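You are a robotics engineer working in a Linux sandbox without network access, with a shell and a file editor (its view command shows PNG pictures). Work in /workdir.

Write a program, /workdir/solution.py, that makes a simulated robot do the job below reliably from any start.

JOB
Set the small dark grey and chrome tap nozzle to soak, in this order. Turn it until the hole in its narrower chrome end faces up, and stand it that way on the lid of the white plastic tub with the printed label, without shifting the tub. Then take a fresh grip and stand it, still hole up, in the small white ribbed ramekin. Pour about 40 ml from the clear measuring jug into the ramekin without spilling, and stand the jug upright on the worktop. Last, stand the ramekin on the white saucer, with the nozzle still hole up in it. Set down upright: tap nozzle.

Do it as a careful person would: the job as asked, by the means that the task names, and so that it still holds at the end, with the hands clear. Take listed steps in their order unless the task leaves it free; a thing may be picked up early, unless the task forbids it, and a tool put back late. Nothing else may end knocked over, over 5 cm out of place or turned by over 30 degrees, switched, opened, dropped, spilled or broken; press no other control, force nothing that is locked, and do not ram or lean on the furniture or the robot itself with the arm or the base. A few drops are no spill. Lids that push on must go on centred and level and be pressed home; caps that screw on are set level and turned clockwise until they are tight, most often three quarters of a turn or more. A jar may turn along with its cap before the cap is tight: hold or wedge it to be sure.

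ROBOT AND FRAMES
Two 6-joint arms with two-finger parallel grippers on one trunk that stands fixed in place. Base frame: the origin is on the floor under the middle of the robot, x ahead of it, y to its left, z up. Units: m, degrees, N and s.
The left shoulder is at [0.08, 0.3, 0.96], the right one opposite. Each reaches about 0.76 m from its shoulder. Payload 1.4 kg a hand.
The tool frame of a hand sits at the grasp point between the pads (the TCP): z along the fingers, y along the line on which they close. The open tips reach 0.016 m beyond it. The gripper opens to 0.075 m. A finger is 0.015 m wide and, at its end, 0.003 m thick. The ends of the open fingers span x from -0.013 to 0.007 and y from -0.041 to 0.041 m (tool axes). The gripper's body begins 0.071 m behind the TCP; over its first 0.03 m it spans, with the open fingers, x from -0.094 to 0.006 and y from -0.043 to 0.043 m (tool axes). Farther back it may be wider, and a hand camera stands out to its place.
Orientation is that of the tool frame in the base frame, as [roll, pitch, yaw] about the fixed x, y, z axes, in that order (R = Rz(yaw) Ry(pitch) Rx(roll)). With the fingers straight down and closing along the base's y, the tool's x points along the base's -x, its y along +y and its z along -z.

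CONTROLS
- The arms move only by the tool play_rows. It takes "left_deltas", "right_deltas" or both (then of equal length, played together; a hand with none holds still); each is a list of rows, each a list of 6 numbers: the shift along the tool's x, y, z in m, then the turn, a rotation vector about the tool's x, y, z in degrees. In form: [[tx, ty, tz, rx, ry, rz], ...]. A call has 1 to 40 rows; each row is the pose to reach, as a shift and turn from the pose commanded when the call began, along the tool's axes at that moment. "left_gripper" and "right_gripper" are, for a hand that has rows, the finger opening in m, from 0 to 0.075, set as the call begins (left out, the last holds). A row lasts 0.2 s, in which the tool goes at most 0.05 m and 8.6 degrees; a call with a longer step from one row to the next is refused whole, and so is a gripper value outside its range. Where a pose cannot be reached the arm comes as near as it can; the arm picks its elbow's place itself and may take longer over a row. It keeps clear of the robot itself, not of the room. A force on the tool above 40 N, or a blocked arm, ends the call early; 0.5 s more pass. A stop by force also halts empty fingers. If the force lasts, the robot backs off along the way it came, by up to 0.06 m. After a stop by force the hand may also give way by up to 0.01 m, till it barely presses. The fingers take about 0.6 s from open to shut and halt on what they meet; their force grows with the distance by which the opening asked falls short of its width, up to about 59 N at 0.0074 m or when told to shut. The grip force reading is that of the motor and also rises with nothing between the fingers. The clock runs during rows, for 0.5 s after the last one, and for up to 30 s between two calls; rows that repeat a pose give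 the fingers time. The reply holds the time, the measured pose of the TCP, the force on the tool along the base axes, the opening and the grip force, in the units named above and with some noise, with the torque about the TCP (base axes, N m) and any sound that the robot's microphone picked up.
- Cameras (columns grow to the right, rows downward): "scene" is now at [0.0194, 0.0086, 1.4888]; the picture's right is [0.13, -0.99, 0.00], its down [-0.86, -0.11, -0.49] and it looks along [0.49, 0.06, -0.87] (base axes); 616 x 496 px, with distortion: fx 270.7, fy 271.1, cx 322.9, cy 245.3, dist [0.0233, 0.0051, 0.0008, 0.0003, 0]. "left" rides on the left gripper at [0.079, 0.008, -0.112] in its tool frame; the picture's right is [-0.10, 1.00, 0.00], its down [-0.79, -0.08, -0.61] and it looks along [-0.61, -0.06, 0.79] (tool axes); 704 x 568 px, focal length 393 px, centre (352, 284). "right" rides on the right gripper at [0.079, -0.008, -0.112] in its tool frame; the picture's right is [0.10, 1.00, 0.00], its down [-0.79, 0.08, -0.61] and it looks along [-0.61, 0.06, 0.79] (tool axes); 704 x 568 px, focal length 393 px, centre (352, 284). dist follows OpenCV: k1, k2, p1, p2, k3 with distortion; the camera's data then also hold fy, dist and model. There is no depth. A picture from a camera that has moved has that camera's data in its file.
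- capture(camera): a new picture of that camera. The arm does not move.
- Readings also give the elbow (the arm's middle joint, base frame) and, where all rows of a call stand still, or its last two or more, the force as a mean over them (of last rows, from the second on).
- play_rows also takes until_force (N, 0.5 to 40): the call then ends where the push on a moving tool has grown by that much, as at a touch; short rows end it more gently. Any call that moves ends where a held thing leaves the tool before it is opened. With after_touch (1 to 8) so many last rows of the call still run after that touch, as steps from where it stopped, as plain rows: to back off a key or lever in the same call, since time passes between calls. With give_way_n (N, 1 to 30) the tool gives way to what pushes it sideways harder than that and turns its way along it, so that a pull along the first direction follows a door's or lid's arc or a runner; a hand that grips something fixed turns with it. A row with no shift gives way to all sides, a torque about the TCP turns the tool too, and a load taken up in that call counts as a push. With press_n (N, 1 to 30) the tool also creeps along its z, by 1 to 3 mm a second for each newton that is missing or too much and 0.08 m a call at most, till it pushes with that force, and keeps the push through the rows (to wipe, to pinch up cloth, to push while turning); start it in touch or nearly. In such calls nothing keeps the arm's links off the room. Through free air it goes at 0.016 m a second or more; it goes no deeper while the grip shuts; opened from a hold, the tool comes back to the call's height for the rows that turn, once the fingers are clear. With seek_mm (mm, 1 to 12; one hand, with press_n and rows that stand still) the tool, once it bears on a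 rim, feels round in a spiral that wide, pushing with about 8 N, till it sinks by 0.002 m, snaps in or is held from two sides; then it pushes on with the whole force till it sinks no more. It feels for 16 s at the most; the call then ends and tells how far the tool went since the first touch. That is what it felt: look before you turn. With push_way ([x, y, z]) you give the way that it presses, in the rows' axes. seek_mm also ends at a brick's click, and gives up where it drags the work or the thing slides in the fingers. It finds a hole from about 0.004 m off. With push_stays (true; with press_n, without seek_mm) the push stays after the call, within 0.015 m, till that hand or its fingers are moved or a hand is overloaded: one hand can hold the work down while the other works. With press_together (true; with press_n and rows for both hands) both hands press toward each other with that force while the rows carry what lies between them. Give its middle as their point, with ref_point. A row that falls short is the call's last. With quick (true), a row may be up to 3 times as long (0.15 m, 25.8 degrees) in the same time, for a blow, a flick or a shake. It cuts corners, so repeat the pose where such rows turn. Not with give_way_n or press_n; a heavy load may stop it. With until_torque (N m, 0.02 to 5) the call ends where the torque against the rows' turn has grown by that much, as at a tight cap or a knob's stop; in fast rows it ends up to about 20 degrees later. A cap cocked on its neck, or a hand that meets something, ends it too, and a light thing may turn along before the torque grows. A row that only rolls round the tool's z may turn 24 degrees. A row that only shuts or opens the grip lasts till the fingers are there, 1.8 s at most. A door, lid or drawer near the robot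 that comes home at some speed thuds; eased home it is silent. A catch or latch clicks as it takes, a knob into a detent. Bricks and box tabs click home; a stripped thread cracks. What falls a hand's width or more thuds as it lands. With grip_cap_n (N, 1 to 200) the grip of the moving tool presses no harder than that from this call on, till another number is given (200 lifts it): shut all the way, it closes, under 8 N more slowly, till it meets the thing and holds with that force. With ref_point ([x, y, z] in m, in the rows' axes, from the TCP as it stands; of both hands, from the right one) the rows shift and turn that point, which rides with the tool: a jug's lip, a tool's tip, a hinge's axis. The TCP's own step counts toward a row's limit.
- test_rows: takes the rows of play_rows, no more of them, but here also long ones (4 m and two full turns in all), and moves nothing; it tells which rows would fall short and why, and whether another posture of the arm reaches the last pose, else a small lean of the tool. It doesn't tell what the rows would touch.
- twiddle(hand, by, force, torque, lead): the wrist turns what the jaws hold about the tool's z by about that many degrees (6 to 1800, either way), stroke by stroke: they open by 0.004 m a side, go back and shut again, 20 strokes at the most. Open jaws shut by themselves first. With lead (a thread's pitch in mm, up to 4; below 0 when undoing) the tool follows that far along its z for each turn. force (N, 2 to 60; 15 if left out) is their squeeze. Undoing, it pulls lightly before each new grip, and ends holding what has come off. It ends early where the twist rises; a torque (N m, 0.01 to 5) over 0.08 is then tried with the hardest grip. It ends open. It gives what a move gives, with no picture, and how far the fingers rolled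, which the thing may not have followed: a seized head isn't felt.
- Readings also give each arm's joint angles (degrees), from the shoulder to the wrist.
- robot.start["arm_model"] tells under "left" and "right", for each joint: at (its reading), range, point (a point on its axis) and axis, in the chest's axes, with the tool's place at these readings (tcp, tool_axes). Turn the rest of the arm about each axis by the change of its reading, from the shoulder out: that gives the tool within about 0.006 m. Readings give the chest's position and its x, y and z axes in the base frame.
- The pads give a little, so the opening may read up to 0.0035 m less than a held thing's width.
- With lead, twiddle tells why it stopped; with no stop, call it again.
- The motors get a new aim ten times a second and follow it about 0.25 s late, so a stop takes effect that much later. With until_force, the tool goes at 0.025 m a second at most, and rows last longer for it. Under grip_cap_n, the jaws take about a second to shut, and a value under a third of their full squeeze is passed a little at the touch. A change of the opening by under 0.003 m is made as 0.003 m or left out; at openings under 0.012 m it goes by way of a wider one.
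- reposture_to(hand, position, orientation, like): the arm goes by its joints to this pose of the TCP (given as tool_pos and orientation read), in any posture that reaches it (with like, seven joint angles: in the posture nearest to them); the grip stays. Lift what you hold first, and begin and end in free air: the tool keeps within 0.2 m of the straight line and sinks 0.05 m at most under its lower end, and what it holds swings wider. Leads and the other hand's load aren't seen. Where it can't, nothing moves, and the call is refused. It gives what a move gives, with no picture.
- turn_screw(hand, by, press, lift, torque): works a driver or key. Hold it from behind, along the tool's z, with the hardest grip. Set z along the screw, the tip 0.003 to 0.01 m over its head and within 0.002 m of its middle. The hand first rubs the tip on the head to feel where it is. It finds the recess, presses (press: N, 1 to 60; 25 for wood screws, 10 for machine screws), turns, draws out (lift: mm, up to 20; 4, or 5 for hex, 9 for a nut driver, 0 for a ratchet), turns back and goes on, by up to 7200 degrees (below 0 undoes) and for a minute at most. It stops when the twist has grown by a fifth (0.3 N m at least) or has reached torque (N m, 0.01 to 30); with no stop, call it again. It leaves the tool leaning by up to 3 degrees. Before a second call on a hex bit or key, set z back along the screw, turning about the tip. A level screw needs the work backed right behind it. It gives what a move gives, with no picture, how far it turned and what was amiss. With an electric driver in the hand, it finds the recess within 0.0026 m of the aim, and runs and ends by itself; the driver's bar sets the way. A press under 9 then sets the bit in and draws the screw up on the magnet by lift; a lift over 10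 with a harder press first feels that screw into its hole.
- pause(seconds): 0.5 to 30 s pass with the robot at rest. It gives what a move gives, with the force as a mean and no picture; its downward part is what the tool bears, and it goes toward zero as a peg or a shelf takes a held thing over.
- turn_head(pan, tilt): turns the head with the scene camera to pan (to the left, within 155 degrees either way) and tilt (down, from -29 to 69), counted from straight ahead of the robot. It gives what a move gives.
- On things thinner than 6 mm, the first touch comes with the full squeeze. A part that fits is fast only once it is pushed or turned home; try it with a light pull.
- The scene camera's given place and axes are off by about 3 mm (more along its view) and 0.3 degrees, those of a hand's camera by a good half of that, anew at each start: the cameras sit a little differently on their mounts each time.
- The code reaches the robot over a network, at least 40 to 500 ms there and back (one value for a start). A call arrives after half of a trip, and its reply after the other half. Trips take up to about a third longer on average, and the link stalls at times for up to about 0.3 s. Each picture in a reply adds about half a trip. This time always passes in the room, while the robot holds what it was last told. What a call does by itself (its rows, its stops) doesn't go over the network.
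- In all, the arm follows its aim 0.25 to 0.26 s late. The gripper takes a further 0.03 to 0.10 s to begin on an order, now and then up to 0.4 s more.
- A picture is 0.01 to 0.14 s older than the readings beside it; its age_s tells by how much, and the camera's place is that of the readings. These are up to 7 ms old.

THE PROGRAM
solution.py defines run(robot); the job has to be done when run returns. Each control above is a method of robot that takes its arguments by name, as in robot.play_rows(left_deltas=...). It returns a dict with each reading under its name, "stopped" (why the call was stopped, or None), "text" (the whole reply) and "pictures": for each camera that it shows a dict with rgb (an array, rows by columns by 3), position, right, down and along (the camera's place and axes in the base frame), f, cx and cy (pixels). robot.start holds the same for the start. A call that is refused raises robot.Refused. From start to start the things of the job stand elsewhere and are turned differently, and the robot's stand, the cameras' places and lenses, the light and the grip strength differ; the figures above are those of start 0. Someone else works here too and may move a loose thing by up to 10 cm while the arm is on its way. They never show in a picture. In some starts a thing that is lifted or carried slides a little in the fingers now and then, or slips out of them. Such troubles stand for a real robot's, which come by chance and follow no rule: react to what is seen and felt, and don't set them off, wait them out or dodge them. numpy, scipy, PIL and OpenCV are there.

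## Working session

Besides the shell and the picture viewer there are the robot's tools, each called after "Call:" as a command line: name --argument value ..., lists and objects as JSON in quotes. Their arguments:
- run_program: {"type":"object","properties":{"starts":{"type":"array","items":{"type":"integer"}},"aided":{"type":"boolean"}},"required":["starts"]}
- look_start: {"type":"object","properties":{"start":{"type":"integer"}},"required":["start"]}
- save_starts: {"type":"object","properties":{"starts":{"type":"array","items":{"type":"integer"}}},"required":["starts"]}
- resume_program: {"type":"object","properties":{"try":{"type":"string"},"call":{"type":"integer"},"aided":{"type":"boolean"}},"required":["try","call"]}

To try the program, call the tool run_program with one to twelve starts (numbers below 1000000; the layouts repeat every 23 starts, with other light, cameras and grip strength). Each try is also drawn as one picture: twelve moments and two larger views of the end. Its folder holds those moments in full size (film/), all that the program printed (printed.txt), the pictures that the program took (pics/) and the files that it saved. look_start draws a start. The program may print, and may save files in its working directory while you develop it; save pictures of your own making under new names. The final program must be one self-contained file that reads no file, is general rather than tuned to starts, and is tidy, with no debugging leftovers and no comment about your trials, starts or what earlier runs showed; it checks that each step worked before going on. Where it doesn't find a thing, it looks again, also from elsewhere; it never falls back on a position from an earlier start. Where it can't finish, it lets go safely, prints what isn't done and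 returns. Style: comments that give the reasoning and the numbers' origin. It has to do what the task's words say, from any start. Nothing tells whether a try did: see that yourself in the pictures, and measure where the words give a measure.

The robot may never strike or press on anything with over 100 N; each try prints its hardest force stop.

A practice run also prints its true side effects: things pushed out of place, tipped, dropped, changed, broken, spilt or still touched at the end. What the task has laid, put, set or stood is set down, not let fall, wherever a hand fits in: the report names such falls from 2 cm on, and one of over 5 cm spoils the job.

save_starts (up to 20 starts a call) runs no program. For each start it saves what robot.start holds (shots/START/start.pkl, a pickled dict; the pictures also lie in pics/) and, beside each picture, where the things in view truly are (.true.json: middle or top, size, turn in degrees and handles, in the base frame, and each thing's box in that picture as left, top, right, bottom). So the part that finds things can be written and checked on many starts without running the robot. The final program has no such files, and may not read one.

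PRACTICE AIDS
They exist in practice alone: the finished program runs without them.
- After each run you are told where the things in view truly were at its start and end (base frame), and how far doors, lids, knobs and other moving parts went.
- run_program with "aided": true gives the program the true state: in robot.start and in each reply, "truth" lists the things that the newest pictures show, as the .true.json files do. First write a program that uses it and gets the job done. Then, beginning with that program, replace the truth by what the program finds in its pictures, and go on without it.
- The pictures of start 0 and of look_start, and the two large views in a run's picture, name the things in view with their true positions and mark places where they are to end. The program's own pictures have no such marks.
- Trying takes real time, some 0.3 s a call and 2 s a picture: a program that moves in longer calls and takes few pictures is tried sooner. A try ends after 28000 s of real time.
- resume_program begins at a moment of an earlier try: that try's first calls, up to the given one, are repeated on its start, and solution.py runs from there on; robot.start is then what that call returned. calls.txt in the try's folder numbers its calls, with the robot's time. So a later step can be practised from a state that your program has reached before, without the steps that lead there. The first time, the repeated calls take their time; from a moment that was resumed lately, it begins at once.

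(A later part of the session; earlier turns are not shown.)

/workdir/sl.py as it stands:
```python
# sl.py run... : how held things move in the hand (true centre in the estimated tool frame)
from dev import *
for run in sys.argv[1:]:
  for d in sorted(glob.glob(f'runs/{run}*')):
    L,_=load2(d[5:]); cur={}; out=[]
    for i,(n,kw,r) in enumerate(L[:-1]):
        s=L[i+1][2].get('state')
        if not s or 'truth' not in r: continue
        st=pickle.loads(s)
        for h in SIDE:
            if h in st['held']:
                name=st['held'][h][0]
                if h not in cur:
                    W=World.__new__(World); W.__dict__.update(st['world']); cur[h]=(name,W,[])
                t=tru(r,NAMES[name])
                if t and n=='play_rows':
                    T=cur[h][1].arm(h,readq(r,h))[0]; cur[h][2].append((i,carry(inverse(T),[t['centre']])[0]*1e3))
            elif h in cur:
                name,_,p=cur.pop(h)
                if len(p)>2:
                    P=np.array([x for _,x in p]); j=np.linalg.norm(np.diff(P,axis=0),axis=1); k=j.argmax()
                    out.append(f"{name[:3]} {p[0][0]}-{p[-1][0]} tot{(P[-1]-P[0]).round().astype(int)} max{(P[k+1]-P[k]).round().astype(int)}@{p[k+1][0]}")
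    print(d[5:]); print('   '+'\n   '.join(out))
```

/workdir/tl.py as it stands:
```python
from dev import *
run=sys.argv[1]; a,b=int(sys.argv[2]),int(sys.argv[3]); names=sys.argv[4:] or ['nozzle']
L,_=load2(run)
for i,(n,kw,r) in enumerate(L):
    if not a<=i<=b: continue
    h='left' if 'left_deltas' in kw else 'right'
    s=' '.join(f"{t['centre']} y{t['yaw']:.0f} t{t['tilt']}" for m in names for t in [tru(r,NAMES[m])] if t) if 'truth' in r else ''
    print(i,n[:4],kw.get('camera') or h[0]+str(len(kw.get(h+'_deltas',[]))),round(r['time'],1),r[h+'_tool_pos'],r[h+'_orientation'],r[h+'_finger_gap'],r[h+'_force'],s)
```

Call:
run_program --starts '[106,107,108,109,110,111,112,113,114,115,116,117]' --aided true

```text
start 106: the program ran to its end; ended at 431 s after 228 calls; force stops 0; side effects: none; picture: runs/023_start106/film.png
truly, at the start (base frame, m): tap nozzle middle [0.555, -0.352, 0.876], turned 159.0 degrees; tub lid middle [0.486, -0.092, 0.936], turned 33.0 degrees; ramekin top [0.485, 0.031, 0.858], turned 94.0 degrees; measuring jug middle [0.489, 0.195, 0.922], turned -165.0 degrees; ramekin middle [0.485, 0.031, 0.873], turned 94.0 degrees; right worktop top [0.72, -0.2, 0.85], turned -90.0 degrees; used saucer top [0.677, -0.099, 0.856], turned 175.0 degrees; noodle bowl middle [0.55, -0.35, 0.892], turned -90.0 degrees; scouring paste tub middle [0.486, -0.092, 0.896], turned 33.0 degrees; mug middle [0.695, 0.37, 0.897], turned 145.0 degrees; tumbler middle [0.715, 0.275, 0.896], turned -90.0 degrees; top drawer middle [0.674, 0.2, 0.734], slid to 0.0 (shut 0.0, open 0.575); left food cupboard door middle [0.429, -0.301, 0.486], turned to 0.0 degrees (shut 0.0, open 108.0); teaspoon middle [0.685, 0.155, 0.857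], turned -68.0 degrees; saucer middle [0.677, -0.099, 0.86], turned 175.0 degrees; sink plug middle [0.688, 0.483, 0.865], turned -90.0 degrees
truly, at the end (base frame, m): tap nozzle middle [0.683, -0.094, 0.893], turned -71.0 degrees; tub lid middle [0.486, -0.092, 0.936], turned 33.0 degrees; measuring jug middle [0.493, 0.22, 0.922], turned 114.0 degrees; ramekin middle [0.678, -0.097, 0.879], turned 94.0 degrees; right worktop top [0.72, -0.2, 0.85], turned -90.0 degrees
truly, parts that move: top drawer slides from 0 (shut) to 575 (open) mm: 0 at the start, 0 to 0 on the way, 0 at the end; left food cupboard door turns from 0 (shut) to 108 (open) degrees: 0 at the start, 0 to 0 on the way, 0 at the end; kettle switch turns from 0 (shut) to 14 (open) degrees: 0 at the start, 0 to 0 on the way, 0 at the end; kettle lid turns from 0 (shut) to 82 (open) degrees: -0 at the start, -0 to -0 on the way, -0 at the end; kitchen scale tare button slides from 0 (shut) to 2 (open) mm: -0 at the start, -0 to -0 on the way, -0 at the end; electric pot heat dial turns from 210 (shut) to 0 (open) degrees: 210 at the start, 210 to 210 on the way, 210 at the end; second drawer slides from 0 (shut) to 575 (open) mm: 0 at the start, 0 to 0 on the way, 0 at the end
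196 poured 41.08800000000005 jug:[0.493, 0.22, 0.922] y114 t0
228 Done.

start 107: the program ran to its end; ended at 482 s after 225 calls; force stops 0; side effects: none; picture: runs/023_start107/film.png
truly, at the start (base frame, m): tap nozzle middle [0.555, -0.302, 0.876], turned 159.0 degrees; tub lid middle [0.464, -0.105, 0.936], turned -8.0 degrees; ramekin top [0.457, 0.028, 0.858], turned -131.0 degrees; measuring jug middle [0.477, 0.241, 0.922], turned 166.0 degrees; ramekin middle [0.457, 0.028, 0.873], turned -131.0 degrees; right worktop top [0.72, -0.15, 0.85], turned -90.0 degrees; used saucer top [0.699, -0.094, 0.856], turned -102.0 degrees; noodle bowl middle [0.55, -0.3, 0.892], turned -90.0 degrees; scouring paste tub middle [0.464, -0.105, 0.896], turned -8.0 degrees; mug middle [0.695, 0.42, 0.897], turned 145.0 degrees; sink plug middle [0.688, 0.533, 0.865], turned -90.0 degrees; tumbler middle [0.715, 0.325, 0.896], turned -90.0 degrees; top drawer middle [0.674, 0.25, 0.734], slid to 0.0 (shut 0.0, open 0.575); teaspoon middle [0.685, 0.205, 0.857], turned -68.0 degrees; left food cupboard door middle [0.429, -0.251, 0.486], turned to 0.0 degrees (shut 0.0, open 108.0); second drawer middle [0.674, 0.25, 0.6], slid to 0.0 (shut 0.0, open 0.575)
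truly, at the end (base frame, m): tap nozzle middle [0.703, -0.089, 0.896], turned -51.0 degrees; tub lid middle [0.464, -0.105, 0.936], turned -8.0 degrees; ramekin top [0.703, -0.09, 0.867], turned -128.0 degrees; measuring jug middle [0.494, 0.261, 0.922], turned 91.0 degrees; ramekin middle [0.702, -0.091, 0.882], turned -128.0 degrees; right worktop top [0.72, -0.15, 0.85], turned -90.0 degrees
truly, parts that move: top drawer slides from 0 (shut) to 575 (open) mm: 0 at the start, 0 to 0 on the way, 0 at the end; left food cupboard door turns from 0 (shut) to 108 (open) degrees: 0 at the start, 0 to 0 on the way, 0 at the end; second drawer slides from 0 (shut) to 575 (open) mm: 0 at the start, 0 to 0 on the way, 0 at the end; kettle switch turns from 0 (shut) to 14 (open) degrees: 0 at the start, 0 to 0 on the way, 0 at the end; kettle lid turns from 0 (shut) to 82 (open) degrees: -0 at the start, -0 to -0 on the way, -0 at the end; electric pot heat dial turns from 210 (shut) to 0 (open) degrees: 210 at the start, 210 to 210 on the way, 210 at the end; kitchen scale tare button slides from 0 (shut) to 2 (open) mm: -0 at the start, -0 to -0 on the way, -0 at the end
182 poured 50.68800000000006 jug:[0.494, 0.261, 0.922] y91 t0
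225 Done.

start 108: the program ran to its end; ended at 254 s after 96 calls; force stops 0; side effects: none; picture: runs/023_start108/film.png
truly, at the start (base frame, m): tap nozzle middle [0.555, -0.202, 0.876], turned 159.0 degrees; tub lid middle [0.457, -0.028, 0.936], turned 160.0 degrees; ramekin top [0.508, 0.109, 0.858], turned 105.0 degrees; measuring jug middle [0.479, 0.277, 0.922], turned 106.0 degrees; ramekin middle [0.508, 0.109, 0.873], turned 105.0 degrees; right worktop top [0.72, -0.05, 0.85], turned -90.0 degrees; used saucer top [0.672, 0.0, 0.856], turned -15.0 degrees; noodle bowl middle [0.55, -0.2, 0.892], turned -90.0 degrees; scouring paste tub middle [0.457, -0.028, 0.896], turned 160.0 degrees; rice bowl middle [0.52, -0.61, 0.884], turned -90.0 degrees; teaspoon middle [0.685, 0.305, 0.857], turned -68.0 degrees; top drawer middle [0.674, 0.35, 0.734], slid to 0.0 (shut 0.0, open 0.575); tumbler middle [0.715, 0.425, 0.896], turned -90.0 degrees; left food cupboard door middle [0.429, -0.151, 0.486], turned to 0.0 degrees (shut 0.0, open 108.0)
truly, at the end (base frame, m): tap nozzle middle [0.511, 0.113, 0.887], turned -61.0 degrees; tub lid middle [0.457, -0.028, 0.936], turned 160.0 degrees; ramekin top [0.508, 0.109, 0.858], turned 105.0 degrees; measuring jug middle [0.479, 0.277, 0.922], turned 106.0 degrees; ramekin middle [0.508, 0.109, 0.873], turned 105.0 degrees; right worktop top [0.72, -0.05, 0.85], turned -90.0 degrees; used saucer top [0.672, 0.0, 0.856], turned -15.0 degrees; scouring paste tub middle [0.457, -0.028, 0.896], turned 160.0 degrees
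truly, parts that move: top drawer slides from 0 (shut) to 575 (open) mm: 0 at the start, 0 to 0 on the way, 0 at the end; left food cupboard door turns from 0 (shut) to 108 (open) degrees: 0 at the start, 0 to 0 on the way, 0 at the end; kettle switch turns from 0 (shut) to 14 (open) degrees: 0 at the start, 0 to 0 on the way, 0 at the end; kettle lid turns from 0 (shut) to 82 (open) degrees: -0 at the start, -0 to -0 on the way, -0 at the end; kitchen scale tare button slides from 0 (shut) to 2 (open) mm: -0 at the start, -0 to -0 on the way, -0 at the end; second drawer slides from 0 (shut) to 575 (open) mm: 0 at the start, 0 to 0 on the way, 0 at the end
77 Trouble (pour 40 ml into the ramekin and stand the jug up): the left hand can't get a view.
82 Trouble (pour 40 ml into the ramekin and stand the jug up): the left hand can't get a view.
87 Trouble (pour 40 ml into the ramekin and stand the jug up): the left hand can't get a view.
92 Trouble (pour 40 ml into the ramekin and stand the jug up): the left hand can't get a view.
96 Trouble (pour 40 ml into the ramekin and stand the jug up): the left hand can't get a view.
96 Not done: pour 40 ml into the ramekin and stand the jug up; stand the ramekin on the saucer; check the result.

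start 109: the program ran to its end; ended at 1136 s after 519 calls; force stops 0; side effects: none; picture: runs/023_start109/film.png
truly, at the start (base frame, m): tap nozzle middle [0.555, -0.302, 0.876], turned 159.0 degrees; tub lid middle [0.534, -0.132, 0.936], turned -153.0 degrees; ramekin top [0.423, 0.042, 0.858], turned 169.0 degrees; measuring jug middle [0.531, 0.289, 0.922], turned -89.0 degrees; ramekin middle [0.423, 0.042, 0.873], turned 169.0 degrees; right worktop top [0.72, -0.15, 0.85], turned -90.0 degrees; used saucer top [0.709, -0.055, 0.856], turned 4.0 degrees; noodle bowl middle [0.55, -0.3, 0.892], turned -90.0 degrees; scouring paste tub middle [0.534, -0.132, 0.896], turned -153.0 degrees; top drawer middle [0.674, 0.25, 0.734], slid to 0.0 (shut 0.0, open 0.575); teaspoon middle [0.685, 0.205, 0.857], turned -68.0 degrees; tumbler middle [0.715, 0.325, 0.896], turned -90.0 degrees; mug middle [0.695, 0.42, 0.897], turned 145.0 degrees; left food cupboard door middle [0.429, -0.251, 0.486], turned to 0.0 degrees (shut 0.0, open 108.0); sink plug middle [0.688, 0.533, 0.865], turned -90.0 degrees
truly, at the end (base frame, m): tap nozzle middle [0.714, -0.051, 0.893], turned -57.0 degrees; tub lid middle [0.534, -0.132, 0.936], turned -153.0 degrees; ramekin top [0.709, -0.054, 0.864], turned 169.0 degrees; measuring jug middle [0.519, 0.323, 0.922], turned 164.0 degrees; ramekin middle [0.709, -0.054, 0.879], turned 169.0 degrees; right worktop top [0.72, -0.15, 0.85], turned -90.0 degrees; noodle bowl middle [0.55, -0.3, 0.892], turned -90.0 degrees; rice bowl middle [0.52, -0.71, 0.884], turned -90.0 degrees; scouring paste tub middle [0.534, -0.132, 0.896], turned -153.0 degrees; kettle switch middle [0.793, -0.377, 0.888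], turned to 0.0 degrees (shut 0.0, open 14.0); electric pot heat dial middle [0.793, -0.68, 0.902], turned to 210.0 degrees (shut 210.0, open 0.0)
truly, parts that move: top drawer slides from 0 (shut) to 575 (open) mm: 0 at the start, 0 to 0 on the way, 0 at the end; left food cupboard door turns from 0 (shut) to 108 (open) degrees: 0 at the start, 0 to 0 on the way, 0 at the end; kettle switch turns from 0 (shut) to 14 (open) degrees: 0 at the start, 0 to 0 on the way, 0 at the end; kitchen scale tare button slides from 0 (shut) to 2 (open) mm: -0 at the start, -0 to -0 on the way, -0 at the end; kettle lid turns from 0 (shut) to 82 (open) degrees: -0 at the start, -0 to -0 on the way, -0 at the end; electric pot heat dial turns from 210 (shut) to 0 (open) degrees: 210 at the start, 210 to 210 on the way, 210 at the end; second drawer slides from 0 (shut) to 575 (open) mm: 0 at the start, 0 to 0 on the way, 0 at the end
198 poured 38.20800000000005 jug:[0.519, 0.323, 0.922] y164 t0
286 Trouble (check the result): can't find the nozzle.
344 Trouble (check the result): can't find the nozzle.
402 Trouble (check the result): can't find the nozzle.
460 Trouble (check the result): can't find the nozzle.
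518 Trouble (check the result): can't find the nozzle.
519 Not done: check the result.

start 110: the program ran to its end; ended at 415 s after 197 calls; force stops 0; side effects: none; picture: runs/023_start110/film.png
truly, at the start (base frame, m): tap nozzle middle [0.505, -0.302, 0.876], turned 159.0 degrees; tub lid middle [0.438, -0.095, 0.936], turned -34.0 degrees; ramekin top [0.491, 0.096, 0.858], turned -85.0 degrees; measuring jug middle [0.431, 0.349, 0.922], turned 124.0 degrees; ramekin middle [0.491, 0.096, 0.873], turned -85.0 degrees; right worktop top [0.67, -0.15, 0.85], turned -90.0 degrees; used saucer top [0.63, 0.0, 0.856], turned -90.0 degrees; teaspoon middle [0.635, 0.205, 0.857], turned -68.0 degrees; noodle bowl middle [0.5, -0.3, 0.892], turned -90.0 degrees; top drawer middle [0.624, 0.25, 0.734], slid to 0.0 (shut 0.0, open 0.575); tumbler middle [0.665, 0.325, 0.896], turned -90.0 degrees; scouring paste tub middle [0.438, -0.095, 0.896], turned -34.0 degrees; saucer middle [0.63, 0.0, 0.86], turned -90.0 degrees; mug middle [0.645, 0.42, 0.897], turned 145.0 degrees; second drawer middle [0.624, 0.25, 0.6], slid to 0.0 (shut 0.0, open 0.575); draining tray middle [0.878, 0.26, 0.856], turned -90.0 degrees
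truly, at the end (base frame, m): tap nozzle middle [0.63, -0.002, 0.893], turned -48.0 degrees; tub lid middle [0.438, -0.095, 0.936], turned -34.0 degrees; ramekin top [0.632, -0.001, 0.864], turned -85.0 degrees; measuring jug middle [0.429, 0.352, 0.922], turned 123.0 degrees; ramekin middle [0.632, -0.001, 0.879], turned -85.0 degrees; right worktop top [0.67, -0.15, 0.85], turned -90.0 degrees
truly, parts that move: top drawer slides from 0 (shut) to 575 (open) mm: 0 at the start, 0 to 0 on the way, 0 at the end; second drawer slides from 0 (shut) to 575 (open) mm: 0 at the start, 0 to 0 on the way, 0 at the end; left food cupboard door turns from 0 (shut) to 108 (open) degrees: 0 at the start, 0 to 0 on the way, 0 at the end; kettle switch turns from 0 (shut) to 14 (open) degrees: 0 at the start, 0 to 0 on the way, 0 at the end; kettle lid turns from 0 (shut) to 82 (open) degrees: -0 at the start, -0 to -0 on the way, -0 at the end; electric pot heat dial turns from 210 (shut) to 0 (open) degrees: 210 at the start, 210 to 210 on the way, 210 at the end; kitchen scale tare button slides from 0 (shut) to 2 (open) mm: -0 at the start, -0 to -0 on the way, -0 at the end
163 poured 40.12800000000005 jug:[0.429, 0.352, 0.922] y123 t0
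197 Done.

start 111: the program ran to its end; ended at 563 s after 248 calls; force stops 0; side effects: none; picture: runs/023_start111/film.png
truly, at the start (base frame, m): tap nozzle middle [0.555, -0.302, 0.876], turned 159.0 degrees; tub lid middle [0.532, -0.097, 0.936], turned 102.0 degrees; ramekin top [0.52, 0.043, 0.858], turned 58.0 degrees; measuring jug middle [0.5, 0.263, 0.922], turned -60.0 degrees; ramekin middle [0.52, 0.043, 0.873], turned 58.0 degrees; right worktop top [0.72, -0.15, 0.85], turned -90.0 degrees; used saucer top [0.699, -0.057, 0.856], turned -88.0 degrees; noodle bowl middle [0.55, -0.3, 0.892], turned -90.0 degrees; scouring paste tub middle [0.532, -0.097, 0.896], turned 102.0 degrees; top drawer middle [0.674, 0.25, 0.734], slid to 0.0 (shut 0.0, open 0.575); teaspoon middle [0.685, 0.205, 0.857], turned -68.0 degrees; tumbler middle [0.715, 0.325, 0.896], turned -90.0 degrees; mug middle [0.695, 0.42, 0.897], turned 145.0 degrees; left food cupboard door middle [0.429, -0.251, 0.486], turned to 0.0 degrees (shut 0.0, open 108.0); sink plug middle [0.688, 0.533, 0.865], turned -90.0 degrees
truly, at the end (base frame, m): tap nozzle middle [0.701, -0.053, 0.895], turned -61.0 degrees; tub lid middle [0.532, -0.097, 0.936], turned 102.0 degrees; ramekin top [0.696, -0.053, 0.867], turned 59.0 degrees; measuring jug middle [0.504, 0.29, 0.922], turned 43.0 degrees; ramekin middle [0.696, -0.053, 0.882], turned 59.0 degrees; right worktop top [0.72, -0.15, 0.85], turned -90.0 degrees
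truly, parts that move: top drawer slides from 0 (shut) to 575 (open) mm: 0 at the start, 0 to 0 on the way, 0 at the end; left food cupboard door turns from 0 (shut) to 108 (open) degrees: 0 at the start, 0 to 0 on the way, 0 at the end; kettle switch turns from 0 (shut) to 14 (open) degrees: 0 at the start, 0 to 0 on the way, 0 at the end; kitchen scale tare button slides from 0 (shut) to 2 (open) mm: -0 at the start, -0 to -0 on the way, -0 at the end; kettle lid turns from 0 (shut) to 82 (open) degrees: -0 at the start, -0 to -0 on the way, -0 at the end; electric pot heat dial turns from 210 (shut) to 0 (open) degrees: 210 at the start, 210 to 210 on the way, 210 at the end; second drawer slides from 0 (shut) to 575 (open) mm: 0 at the start, 0 to 0 on the way, 0 at the end
184 Trouble (pour 40 ml into the ramekin and stand the jug up): something is in the jug's way.
191 Trouble in letting go: something is in the jug's way.
196 Trouble in letting go: something is in the jug's way.
209 poured 45.888000000000055 jug:[0.504, 0.29, 0.922] y43 t0
248 Done.

start 112: the program ran to its end; ended at 474 s after 235 calls; force stops 0; side effects: none; picture: runs/023_start112/film.png
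truly, at the start (base frame, m): tap nozzle middle [0.555, -0.352, 0.876], turned 159.0 degrees; tub lid middle [0.462, -0.181, 0.936], turned -4.0 degrees; ramekin top [0.443, 0.022, 0.858], turned 131.0 degrees; measuring jug middle [0.522, 0.233, 0.922], turned -69.0 degrees; ramekin middle [0.443, 0.022, 0.873], turned 131.0 degrees; right worktop top [0.72, -0.2, 0.85], turned -90.0 degrees; used saucer top [0.627, -0.105, 0.856], turned 28.0 degrees; rice bowl middle [0.52, -0.76, 0.884], turned -90.0 degrees; noodle bowl middle [0.55, -0.35, 0.892], turned -90.0 degrees; mug middle [0.695, 0.37, 0.897], turned 145.0 degrees; scouring paste tub middle [0.462, -0.181, 0.896], turned -4.0 degrees; tumbler middle [0.715, 0.275, 0.896], turned -90.0 degrees; top drawer middle [0.674, 0.2, 0.734], slid to 0.0 (shut 0.0, open 0.575); sink plug middle [0.688, 0.483, 0.865], turned -90.0 degrees; teaspoon middle [0.685, 0.155, 0.857], turned -68.0 degrees; right food cupboard door middle [0.429, -0.699, 0.486], turned to 0.0 degrees (shut 0.0, open 108.0)
truly, at the end (base frame, m): tap nozzle middle [0.628, -0.105, 0.893], turned -59.0 degrees; tub lid middle [0.462, -0.181, 0.936], turned -4.0 degrees; ramekin top [0.626, -0.107, 0.864], turned 131.0 degrees; measuring jug middle [0.526, 0.254, 0.922], turned 56.0 degrees; ramekin middle [0.626, -0.107, 0.879], turned 131.0 degrees; right worktop top [0.72, -0.2, 0.85], turned -90.0 degrees
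truly, parts that move: top drawer slides from 0 (shut) to 575 (open) mm: 0 at the start, 0 to 0 on the way, 0 at the end; right food cupboard door turns from 0 (shut) to 108 (open) degrees: 0 at the start, 0 to 0 on the way, 0 at the end; kettle switch turns from 0 (shut) to 14 (open) degrees: 0 at the start, 0 to 0 on the way, 0 at the end; kettle lid turns from 0 (shut) to 82 (open) degrees: -0 at the start, -0 to -0 on the way, -0 at the end; kitchen scale tare button slides from 0 (shut) to 2 (open) mm: -0 at the start, -0 to -0 on the way, -0 at the end; electric pot heat dial turns from 210 (shut) to 0 (open) degrees: 210 at the start, 210 to 210 on the way, 210 at the end; second drawer slides from 0 (shut) to 575 (open) mm: 0 at the start, 0 to 0 on the way, 0 at the end
192 poured 43.96800000000005 jug:[0.526, 0.254, 0.922] y56 t0
235 Done.

start 113: the program ran to its end; ended at 532 s after 229 calls; force stops 0; side effects: none; picture: runs/023_start113/film.png
truly, at the start (base frame, m): tap nozzle middle [0.505, -0.402, 0.876], turned 159.0 degrees; tub lid middle [0.378, -0.178, 0.936], turned -47.0 degrees; ramekin top [0.413, -0.032, 0.858], turned -126.0 degrees; measuring jug middle [0.452, 0.139, 0.922], turned 85.0 degrees; ramekin middle [0.413, -0.032, 0.873], turned -126.0 degrees; right worktop top [0.67, -0.25, 0.85], turned -90.0 degrees; used saucer top [0.609, -0.099, 0.856], turned -98.0 degrees; mug middle [0.645, 0.32, 0.897], turned 145.0 degrees; sink plug middle [0.638, 0.433, 0.865], turned -90.0 degrees; tumbler middle [0.665, 0.225, 0.896], turned -90.0 degrees; noodle bowl middle [0.5, -0.4, 0.892], turned -90.0 degrees; rice bowl middle [0.47, -0.81, 0.884], turned -90.0 degrees; top drawer middle [0.624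, 0.15, 0.734], slid to 0.0 (shut 0.0, open 0.575); teaspoon middle [0.635, 0.105, 0.857], turned -68.0 degrees; sponge middle [0.76, 0.435, 0.866]; second drawer middle [0.624, 0.15, 0.6], slid to 0.0 (shut 0.0, open 0.575)
truly, at the end (base frame, m): tap nozzle middle [0.615, -0.095, 0.893], turned -46.0 degrees; tub lid middle [0.378, -0.178, 0.936], turned -47.0 degrees; ramekin top [0.61, -0.099, 0.864], turned -126.0 degrees; measuring jug middle [0.453, 0.141, 0.922], turned 84.0 degrees; ramekin middle [0.61, -0.099, 0.879], turned -126.0 degrees; right worktop top [0.67, -0.25, 0.85], turned -90.0 degrees
truly, parts that move: top drawer slides from 0 (shut) to 575 (open) mm: 0 at the start, 0 to 0 on the way, 0 at the end; second drawer slides from 0 (shut) to 575 (open) mm: 0 at the start, 0 to 0 on the way, 0 at the end; right food cupboard door turns from 0 (shut) to 108 (open) degrees: 0 at the start, 0 to 0 on the way, 0 at the end; kettle switch turns from 0 (shut) to 14 (open) degrees: 0 at the start, 0 to 0 on the way, 0 at the end; kettle lid turns from 0 (shut) to 82 (open) degrees: -0 at the start, -0 to -0 on the way, -0 at the end; electric pot heat dial turns from 210 (shut) to 0 (open) degrees: 210 at the start, 210 to 210 on the way, 210 at the end; kitchen scale tare button slides from 0 (shut) to 2 (open) mm: -0 at the start, -0 to -0 on the way, -0 at the end; left food cupboard door turns from 0 (shut) to 108 (open) degrees: 0 at the start, 0 to 0 on the way, 0 at the end
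32 Trouble (stand the nozzle hole up on the tub's lid): the right arm can't reach where it has to.
191 poured 48.76800000000006 jug:[0.453, 0.141, 0.922] y84 t0
229 Done.

start 114: the program ran to its end; ended at 417 s after 223 calls; force stops 0; side effects: none; picture: runs/023_start114/film.png
truly, at the start (base frame, m): tap nozzle middle [0.555, -0.302, 0.876], turned 159.0 degrees; tub lid middle [0.423, -0.109, 0.936], turned 118.0 degrees; ramekin top [0.512, 0.054, 0.858], turned 122.0 degrees; measuring jug middle [0.463, 0.276, 0.922], turned 160.0 degrees; ramekin middle [0.512, 0.054, 0.873], turned 122.0 degrees; right worktop top [0.72, -0.15, 0.85], turned -90.0 degrees; used saucer top [0.709, -0.09, 0.856], turned 118.0 degrees; scouring paste tub middle [0.423, -0.109, 0.896], turned 118.0 degrees; noodle bowl middle [0.55, -0.3, 0.892], turned -90.0 degrees; mug middle [0.695, 0.42, 0.897], turned 145.0 degrees; sink plug middle [0.688, 0.533, 0.865], turned -90.0 degrees; tumbler middle [0.715, 0.325, 0.896], turned -90.0 degrees; top drawer middle [0.674, 0.25, 0.734], slid to 0.0 (shut 0.0, open 0.575); teaspoon middle [0.685, 0.205, 0.857], turned -68.0 degrees; left food cupboard door middle [0.429, -0.251, 0.486], turned to 0.0 degrees (shut 0.0, open 108.0); second drawer middle [0.674, 0.25, 0.6], slid to 0.0 (shut 0.0, open 0.575)
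truly, at the end (base frame, m): tap nozzle middle [0.711, -0.088, 0.895], turned -65.0 degrees; tub lid middle [0.423, -0.109, 0.936], turned 118.0 degrees; ramekin top [0.713, -0.088, 0.866], turned 127.0 degrees; measuring jug middle [0.477, 0.293, 0.922], turned 93.0 degrees; ramekin middle [0.712, -0.088, 0.881], turned 127.0 degrees; right worktop top [0.72, -0.15, 0.85], turned -90.0 degrees
truly, parts that move: top drawer slides from 0 (shut) to 575 (open) mm: 0 at the start, 0 to 0 on the way, 0 at the end; left food cupboard door turns from 0 (shut) to 108 (open) degrees: 0 at the start, 0 to 0 on the way, 0 at the end; second drawer slides from 0 (shut) to 575 (open) mm: 0 at the start, 0 to 0 on the way, 0 at the end; kettle switch turns from 0 (shut) to 14 (open) degrees: 0 at the start, 0 to 0 on the way, 0 at the end; kettle lid turns from 0 (shut) to 82 (open) degrees: -0 at the start, -0 to -0 on the way, -0 at the end; electric pot heat dial turns from 210 (shut) to 0 (open) degrees: 210 at the start, 210 to 210 on the way, 210 at the end; kitchen scale tare button slides from 0 (shut) to 2 (open) mm: -0 at the start, -0 to -0 on the way, -0 at the end
185 poured 43.96800000000005 jug:[0.477, 0.293, 0.922] y93 t0
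223 Done.

start 115: the program ran to its end; ended at 503 s after 245 calls; force stops 0; side effects: none; picture: runs/023_start115/film.png
truly, at the start (base frame, m): tap nozzle middle [0.555, -0.302, 0.876], turned 159.0 degrees; tub lid middle [0.483, -0.085, 0.936], turned 131.0 degrees; ramekin top [0.42, 0.084, 0.858], turned -98.0 degrees; measuring jug middle [0.507, 0.323, 0.922], turned -115.0 degrees; ramekin middle [0.42, 0.084, 0.873], turned -98.0 degrees; right worktop top [0.72, -0.15, 0.85], turned -90.0 degrees; used saucer top [0.662, -0.02, 0.856], turned -91.0 degrees; noodle bowl middle [0.55, -0.3, 0.892], turned -90.0 degrees; scouring paste tub middle [0.483, -0.085, 0.896], turned 131.0 degrees; top drawer middle [0.674, 0.25, 0.734], slid to 0.0 (shut 0.0, open 0.575); teaspoon middle [0.685, 0.205, 0.857], turned -68.0 degrees; tumbler middle [0.715, 0.325, 0.896], turned -90.0 degrees; mug middle [0.695, 0.42, 0.897], turned 145.0 degrees; left food cupboard door middle [0.429, -0.251, 0.486], turned to 0.0 degrees (shut 0.0, open 108.0)
truly, at the end (base frame, m): tap nozzle middle [0.663, -0.015, 0.895], turned -46.0 degrees; tub lid middle [0.483, -0.085, 0.936], turned 131.0 degrees; ramekin top [0.663, -0.017, 0.866], turned -93.0 degrees; measuring jug middle [0.506, 0.35, 0.922], turned 127.0 degrees; ramekin middle [0.663, -0.018, 0.881], turned -93.0 degrees; right worktop top [0.72, -0.15, 0.85], turned -90.0 degrees
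truly, parts that move: top drawer slides from 0 (shut) to 575 (open) mm: 0 at the start, 0 to 0 on the way, 0 at the end; left food cupboard door turns from 0 (shut) to 108 (open) degrees: 0 at the start, 0 to 0 on the way, 0 at the end; kettle switch turns from 0 (shut) to 14 (open) degrees: 0 at the start, 0 to 0 on the way, 0 at the end; kettle lid turns from 0 (shut) to 82 (open) degrees: -0 at the start, -0 to -0 on the way, -0 at the end; electric pot heat dial turns from 210 (shut) to 0 (open) degrees: 210 at the start, 210 to 210 on the way, 210 at the end; kitchen scale tare button slides from 0 (shut) to 2 (open) mm: -0 at the start, -0 to -0 on the way, -0 at the end; second drawer slides from 0 (shut) to 575 (open) mm: 0 at the start, 0 to 0 on the way, 0 at the end
26 Trouble (stand the nozzle hole up on the tub's lid): the nozzle slipped out of the right hand.
211 poured 38.20800000000005 jug:[0.506, 0.35, 0.922] y127 t0
245 Done.

start 116: the program ran to its end; ended at 512 s after 232 calls; force stops 0; side effects: none; picture: runs/023_start116/film.png
truly, at the start (base frame, m): tap nozzle middle [0.555, -0.302, 0.876], turned 159.0 degrees; tub lid middle [0.541, -0.116, 0.936], turned -11.0 degrees; ramekin top [0.525, 0.018, 0.858], turned 83.0 degrees; measuring jug middle [0.458, 0.299, 0.922], turned -83.0 degrees; ramekin middle [0.525, 0.018, 0.873], turned 83.0 degrees; right worktop top [0.72, -0.15, 0.85], turned -90.0 degrees; used saucer top [0.68, 0.0, 0.856], turned -90.0 degrees; noodle bowl middle [0.55, -0.3, 0.892], turned -90.0 degrees; scouring paste tub middle [0.541, -0.116, 0.896], turned -11.0 degrees; teaspoon middle [0.685, 0.205, 0.857], turned -68.0 degrees; top drawer middle [0.674, 0.25, 0.734], slid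 to 0.0 (shut 0.0, open 0.575); left food cupboard door middle [0.429, -0.251, 0.486], turned to 0.0 degrees (shut 0.0, open 108.0); tumbler middle [0.715, 0.325, 0.896], turned -90.0 degrees; mug middle [0.695, 0.42, 0.897], turned 145.0 degrees
truly, at the end (base frame, m): tap nozzle middle [0.681, 0.001, 0.895], turned -46.0 degrees; tub lid middle [0.541, -0.116, 0.936], turned -11.0 degrees; ramekin top [0.682, 0.002, 0.866], turned 87.0 degrees; measuring jug middle [0.441, 0.327, 0.922], turned 157.0 degrees; ramekin middle [0.682, 0.001, 0.881], turned 87.0 degrees; right worktop top [0.72, -0.15, 0.85], turned -90.0 degrees
truly, parts that move: top drawer slides from 0 (shut) to 575 (open) mm: 0 at the start, 0 to 0 on the way, 0 at the end; left food cupboard door turns from 0 (shut) to 108 (open) degrees: 0 at the start, 0 to 0 on the way, 0 at the end; kettle switch turns from 0 (shut) to 14 (open) degrees: 0 at the start, 0 to 0 on the way, 0 at the end; kitchen scale tare button slides from 0 (shut) to 2 (open) mm: -0 at the start, -0 to -0 on the way, -0 at the end; kettle lid turns from 0 (shut) to 82 (open) degrees: -0 at the start, -0 to -0 on the way, -0 at the end; electric pot heat dial turns from 210 (shut) to 0 (open) degrees: 210 at the start, 210 to 210 on the way, 210 at the end; second drawer slides from 0 (shut) to 575 (open) mm: 0 at the start, 0 to 0 on the way, 0 at the end
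189 poured 44.928000000000054 jug:[0.441, 0.327, 0.922] y157 t0
232 Done.

start 117: the program ran to its end; ended at 1039 s after 374 calls; force stops 0; side effects: tap nozzle was dropped, not set down; picture: runs/023_start117/film.png
truly, at the start (base frame, m): tap nozzle middle [0.555, -0.352, 0.876], turned 159.0 degrees; tub lid middle [0.474, -0.095, 0.936], turned 50.0 degrees; ramekin top [0.455, 0.087, 0.858], turned 124.0 degrees; measuring jug middle [0.478, 0.292, 0.922], turned 37.0 degrees; ramekin middle [0.455, 0.087, 0.873], turned 124.0 degrees; right worktop top [0.72, -0.2, 0.85], turned -90.0 degrees; used saucer top [0.716, -0.154, 0.856], turned -6.0 degrees; noodle bowl middle [0.55, -0.35, 0.892], turned -90.0 degrees; scouring paste tub middle [0.474, -0.095, 0.896], turned 50.0 degrees; mug middle [0.695, 0.37, 0.897], turned 145.0 degrees; tumbler middle [0.715, 0.275, 0.896], turned -90.0 degrees; top drawer middle [0.674, 0.2, 0.734], slid to 0.0 (shut 0.0, open 0.575); left food cupboard door middle [0.429, -0.301, 0.486], turned to 0.0 degrees (shut 0.0, open 108.0); teaspoon middle [0.685, 0.155, 0.857], turned -68.0 degrees; sink plug middle [0.688, 0.483, 0.865], turned -90.0 degrees; saucer middle [0.716, -0.154, 0.86], turned -6.0 degrees
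truly, at the end (base frame, m): tap nozzle middle [0.434, 0.01, 0.868], turned -172.0 degrees; tub lid middle [0.474, -0.095, 0.936], turned 50.0 degrees; ramekin top [0.455, 0.087, 0.858], turned 124.0 degrees; measuring jug middle [0.478, 0.292, 0.922], turned 37.0 degrees; ramekin middle [0.455, 0.087, 0.873], turned 124.0 degrees; right worktop top [0.72, -0.2, 0.85], turned -90.0 degrees; used saucer top [0.716, -0.154, 0.856], turned -6.0 degrees; noodle bowl middle [0.55, -0.35, 0.892], turned -90.0 degrees; kettle switch middle [0.793, -0.427, 0.888], turned to 0.0 degrees (shut 0.0, open 14.0); scouring paste tub middle [0.474, -0.095, 0.896], turned 50.0 degrees; saucer middle [0.716, -0.154, 0.86], turned -6.0 degrees; kettle lid middle [0.891, -0.375, 1.065], turned to -0.0 degrees (shut 0.0, open 82.0); kettle middle [0.89, -0.403, 0.964], turned -90.0 degrees; kettle base middle [0.89, -0.372, 0.861], turned -90.0 degrees
truly, parts that move: top drawer slides from 0 (shut) to 575 (open) mm: 0 at the start, 0 to 0 on the way, 0 at the end; left food cupboard door turns from 0 (shut) to 108 (open) degrees: 0 at the start, 0 to 0 on the way, 0 at the end; kettle switch turns from 0 (shut) to 14 (open) degrees: 0 at the start, 0 to 0 on the way, 0 at the end; kettle lid turns from 0 (shut) to 82 (open) degrees: -0 at the start, -0 to -0 on the way, -0 at the end; kitchen scale tare button slides from 0 (shut) to 2 (open) mm: -0 at the start, -0 to -0 on the way, -0 at the end; electric pot heat dial turns from 210 (shut) to 0 (open) degrees: 210 at the start, 210 to 210 on the way, 210 at the end; second drawer slides from 0 (shut) to 575 (open) mm: 0 at the start, 0 to 0 on the way, 0 at the end
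57 Trouble (stand the nozzle in the ramekin): the nozzle slipped out of the right hand.
136 Trouble (stand the nozzle in the ramekin): can't find the nozzle.
215 Trouble (stand the nozzle in the ramekin): can't find the nozzle.
294 Trouble (stand the nozzle in the ramekin): can't find the nozzle.
373 Trouble (stand the nozzle in the ramekin): can't find the nozzle.
374 Not done: stand the nozzle in the ramekin; pour 40 ml into the ramekin and stand the jug up; stand the ramekin on the saucer; check the result.
```

```bash
cd /workdir; python3 ev.py 023; python3 sl.py 023 | tr '\n' ' ' | sed 's/023_/\n/g' | sed 's/   */  /g'
```

```text
023_start106
  101->102 play L jug [ 1  3 -3] y0 t0 grip 0.026
  116->117 play L jug [ 2 -4  1] y-1 t1 grip 0.0
023_start107
  98->99 play L jug [ 3  3 -4] y0 t0 grip 0.0253
023_start108

023_start109
  103->104 play L jug [-2 -2 -3] y0 t0 grip 0.0259
023_start110

023_start111

023_start112
  94->95 play L jug [3 1 2] y1 t2 grip 0.0
  103->104 play L jug [ 2 -3 -2] y1 t0 grip 0.0257
023_start113

023_start114
  214->215 play R nozzle [-4  1 -2] y-4 t3 grip 0.0256
023_start115
  26 stopped stopped in row 8 (right hand): the held thing left the tool; the commanded pose is now the measured one
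  41->42 play R nozzle [1 0 1] y-9 t95 grip 0.0
  54->55 play R nozzle [ 17 -10  -5] y1 t0 grip 0.047700000000000006
  118->119 play L jug [ 3  1 -3] y0 t0 grip 0.0262
  227->228 play R ramekin [2 3 1] y4 t1 grip 0.0
023_start116
  97->98 play L jug [ 3  2 -2] y0 t0 grip 0.0256
023_start117
  57 stopped stopped in row 10 (right hand): the held thing left the tool; the commanded pose is now the measured one

start106  noz 30-40 tot[-1  0 -1] max[1 1 1]@38  noz 59-67 tot[ 1 -1  1] max[-1  1 -1]@66  jug 94-99 tot[5 2 0] max[4 0 0]@96  jug 117-191 tot[2 1 2] max[-1 -3 -1]@128  ram 212-220 tot[2 2 2] max[1 1 1]@213 
start107  noz 24-34 tot[-2  3  5] max[2 2 2]@26  noz 54-62 tot[ 2 -2  0] max[ 1 -3  0]@56  jug 90-96 tot[4 6 1] max[1 3 3]@91  jug 115-177 tot[2 0 1] max[2 1 1]@119  ram 200-211 tot[3 4 5] max[2 3 4]@203 
start108  noz 25-35 tot[-5  1  4] max[-2  1  1]@26  noz 55-63 tot[ 2 -3  2] max[ 2 -3  2]@57 
start109  noz 25-36 tot[-4  3 12] max[-1  3  9]@27  noz 55-63 tot[ 3  1 -1] max[4 0 0]@57  jug 95-101 tot[-1  1  3] max[-2  3  3]@97  jug 122-193 tot[ 7  1 18] max[ 4 -2 14]@187  ram 215-225 tot[6 3 0] max[2 4 0]@218 
start110  noz 23-34 tot[-4  3  3] max[-3  0  1]@26  noz 56-67 tot[ 2 -1  2] max[2 0 1]@58  jug 96-158 tot[2 1 1] max[3 2 2]@154  ram 180-189 tot[3 3 1] max[2 0 2]@181 
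start111  noz 24-34 tot[-3  1  4] max[-1  2  2]@26  noz 53-62 tot[ 1 -1  1] max[-1  1  0]@60  jug 88-93 tot[  0 -10  3] max[ 0 -7  1]@90  jug 110-200 tot[13  1  2] max[6 0 2]@176  ram 226-234 tot[7 1 2] max[3 1 1]@227 
start112  noz 25-35 tot[2 1 3] max[2 1 1]@27  noz 54-64 tot[1 0 1] max[ 2 -2  0]@56  jug 95-101 tot[ 0 -9  3] max[-3 -6  3]@97  jug 120-187 tot[ 2 -1  1] max[ 2 -2 -1]@129  ram 208-221 tot[2 1 2] max[3 0 2]@209 
start113  noz 24-38 tot[ 0 -1  0] max[0 3 0]@33  noz 56-67 tot[ 2 -2  3] max[-1 -2  2]@57  noz 86-94 tot[ 0 -2  1] max[ 1 -1  1]@88  jug 122-186 tot[2 3 1] max[-1  3  0]@183  ram 207-215 tot[2 1 0] max[ 3  0 -1]@210 
start114  noz 26-36 tot[-1 -1  1] max[-3  0  3]@27  noz 55-63 tot[ 2 -2  2] max[ 0 -2  1]@57  jug 89-94 tot[4 0 1] max[4 0 0]@91  jug 113-180 tot[2 1 0] max[0 3 1]@180  ram 204-212 tot[0 2 8] max[2 1 7]@205 
start115  noz 42-52 tot[ 3  0 17] max[ 1 -1 18]@43  noz 73-81 tot[1 1 0] max[2 1 2]@75  jug 110-116 tot[ 3 -8 -1] max[ 4 -8 -1]@112  jug 137-206 tot[20  2  5] max[18 -6  4]@142  ram 228-237 tot[3 1 1] max[2 1 1]@229 
start116  noz 23-34 tot[0 2 9] max[2 1 5]@25  noz 55-63 tot[ 1 -3 -1] max[ 1 -5  0]@57  jug 89-95 tot[ 4 16  3] max[ 2 13  1]@91  jug 112-184 tot[1 0 1] max[2 8 3]@117  ram 205-218 tot[6 2 2] max[5 1 4]@206 
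start117  noz 25-36 tot[-7  2  6] max[-2  2  4]@27 
```

```bash
cd /workdir && python3 tl.py 023_start115 20 30 nozzle;  python3 tl.py 023_start117 50 59 nozzle; grep -h "^2[0-9] \|^1[0-9] " runs/023_start115/dbg.txt | cut -c1-170; grep "^4[0-9] \|^5[0-9] \|^6[0-9] \|^7[0-9] " runs/023_start117/dbg.txt | cut -c1-190
```

```text
20 capt right 43.4 [0.5396, -0.3476, 0.9269] [-171.0, 24.0, -93.8] 0.044 [-0.9, 0.4, 1.7] [0.555, -0.302, 0.876] y159 t95
21 play r10 46.4 [0.5446, -0.3359, 0.9062] [-171.0, 24.2, -93.1] 0.044 [-0.7, -0.6, 2.3] [0.555, -0.302, 0.876] y159 t95
22 play r7 48.4 [0.5444, -0.3354, 0.9053] [-171.1, 24.3, -93.5] 0.044 [3.2, -0.7, 0.0] [0.555, -0.302, 0.876] y159 t95
23 play r3 49.6 [0.5444, -0.3351, 0.9098] [-171.3, 24.3, -93.5] 0.044 [-6.3, 0.9, -2.5] [0.555, -0.302, 0.876] y159 t95
24 play r15 53.2 [0.5496, -0.3237, 0.8814] [-171.1, 24.5, -93.5] 0.044 [0.2, -1.1, 2.3] [0.555, -0.302, 0.876] y159 t95
25 play r2 54.8 [0.5482, -0.3236, 0.8781] [-171.4, 24.5, -93.7] 0.032 [-4.1, 0.4, 0.1] [0.553, -0.301, 0.876] y156 t95
26 play r8 57.8 [0.5401, -0.3389, 0.9159] [-171.4, 24.6, -93.7] 0.0005 [-0.9, 0.1, 0.6] [0.546, -0.302, 0.876] y161 t95
27 play r7 59.8 [0.5303, -0.3593, 0.9569] [-172.0, 24.3, -94.2] 0.0005 [-11.0, 2.8, -3.4] [0.546, -0.302, 0.876] y161 t95
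28 play r15 63.4 [0.4362, -0.1013, 1.0123] [-179.4, 24.7, -153.6] 0.0745 [4.8, 2.8, 1.5] [0.546, -0.302, 0.876] y161 t95
29 paus r0 64.7 [0.4362, -0.1013, 1.0122] [-179.4, 24.7, -153.6] 0.0745 [4.4, 2.2, 1.9] [0.546, -0.302, 0.876] y161 t95
30 capt right 64.7 [0.4362, -0.1013, 1.0122] [-179.4, 24.7, -153.6] 0.0745 [4.4, 2.2, 1.9] [0.546, -0.302, 0.876] y161 t95
50 play r5 132.3 [0.4462, -0.1139, 1.0453] [179.8, 35.5, -154.2] 0.0439 [4.2, 3.8, 2.7] [0.475, -0.096, 0.974] y-69 t0
51 paus r0 134.0 [0.4462, -0.114, 1.0452] [179.8, 35.5, -154.2] 0.0439 [3.0, 2.6, 2.9] [0.475, -0.096, 0.974] y-69 t0
52 capt right 134.0 [0.4462, -0.114, 1.0452] [179.8, 35.5, -154.2] 0.0439 [3.0, 2.6, 2.9] [0.475, -0.096, 0.974] y-69 t0
53 play r11 138.7 [0.4544, -0.1083, 1.0278] [179.7, 35.6, -152.7] 0.0439 [-0.1, 0.5, 1.8] [0.475, -0.096, 0.974] y-69 t0
54 play r11 142.0 [0.4686, -0.0987, 1.0025] [179.5, 35.3, -152.4] 0.0439 [-3.6, -2.2, 0.5] [0.475, -0.096, 0.974] y-69 t0
55 play r2 144.0 [0.4688, -0.0985, 1.002] [179.7, 35.3, -152.2] 0.0313 [-2.4, -1.4, 0.0] [0.475, -0.097, 0.974] y-69 t0
56 play r13 147.6 [0.4687, -0.0982, 1.0311] [179.8, 35.3, -151.8] 0.0313 [-2.0, -2.2, -3.6] [0.476, -0.097, 1.003] y-69 t0
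57 play r24 151.1 [0.4689, -0.0044, 1.0287] [179.3, 38.7, -146.7] 0.0 [1.2, -0.1, 0.6] [0.435, 0.01, 0.868] y-172 t95
58 play r8 153.8 [0.4461, -0.0248, 1.0657] [179.4, 38.4, -146.8] 0.0 [3.4, 2.1, -0.7] [0.434, 0.01, 0.868] y-172 t95
59 play r8 156.5 [0.4153, 0.0608, 0.9908] [-179.8, 25.8, -139.2] 0.0749 [2.7, 1.9, 2.1] [0.434, 0.01, 0.868] y-172 t95
17 nozzle bowl [ 0.5492 -0.3009  0.857 ] [(0.35, array([ 0.5381, -0.2926, -0.0009])), (0.86, array([ 0.5532, -0.3028, -1.67  ]))] nozzle:[0.555, -0.302, 0.876] y159 t95
17 plan 70.0 180.0 9.0 0.0 0.7071067811921239 0.9751402717554375
24   at [0.3214 0.1274 0.1937] [-0.2703 -0.0978 -0.0558] [ 0.5569 -0.2741  0.8785] nozzle:[0.555, -0.302, 0.876] y159 t95
25 gap 0.032 nozzle:[0.553, -0.301, 0.876] y156 t95
26 Trouble (stand the nozzle hole up on the tub's lid): the nozzle slipped out of the right hand.
40 left nozzle:[0.475, -0.096, 0.974] y-69 t0 lid:[0.474, -0.095, 0.936] y50 t0
43 nozzle tub [ 0.4742 -0.0929  0.945 ] [(0.74, array([ 0.4731, -0.0952, -0.    ])), (0.57, array([ 0.4823, -0.0914,  0.3922]))] nozzle:[0.475, -0.096, 0.974] y-69 t0
49 nozzle tub [ 0.4742 -0.093   0.945 ] [(0.78, array([ 0.4731, -0.0953, -0.0027])), (0.61, array([ 0.4822, -0.0915,  0.3922]))] nozzle:[0.475, -0.096, 0.974] y-69 t0
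49 plan 35.0 0.0 29.999999999999996 0.0 1.0 1.0
54   at [ 1.6191 -0.7726  0.6399] [-0.0396 -0.2318 -0.2609] [ 0.4732 -0.0952  0.945 ] nozzle:[0.475, -0.096, 0.974] y-69 t0
55 gap 0.0313 nozzle:[0.475, -0.097, 0.974] y-69 t0
57 Trouble (stand the nozzle in the ramekin): the nozzle slipped out of the right hand.
64 nozzle None [0.4742 0.0008 0.85  ] [(0.41, array([ 0.4439,  0.0016, -0.0066])), (0.42, array([0.4398, 0.0298, 2.0824]))] nozzle:[0.434, 0.01, 0.868] y-172 t95
67 nozzle ramekin [0.4545 0.0896 0.858 ] [(0.23, array([ 0.4463,  0.0997, -0.    ])), (0.41, array([ 0.4535,  0.1112, -0.0683]))] nozzle:[0.434, 0.01, 0.868] y-172 t95
70 nozzle ramekin [0.4545 0.0896 0.858 ] [(0.35, array([ 0.4613,  0.1051, -0.    ])), (0.48, array([ 0.4493,  0.0989, -1.4522]))] nozzle:[0.434, 0.01, 0.868] y-172 t95
73 nozzle tub [ 0.4742 -0.093   0.945 ] [(0.25, array([ 0.4939, -0.0576,  0.0005])), (0.0, None)] nozzle:[0.434, 0.01, 0.868] y-172 t95
76 nozzle tub [ 0.4742 -0.093   0.945 ] [(0.32, array([ 0.4679, -0.0552, -0.0082])), (0.0, None)] nozzle:[0.434, 0.01, 0.868] y-172 t95
79 nozzle None [0.3342 0.0008 0.85  ] [(0.46, array([0.4287, 0.0894, 0.0014])), (0.56, array([0.3563, 0.0827, 1.5454]))] nozzle:[0.434, 0.01, 0.868] y-172 t95
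```

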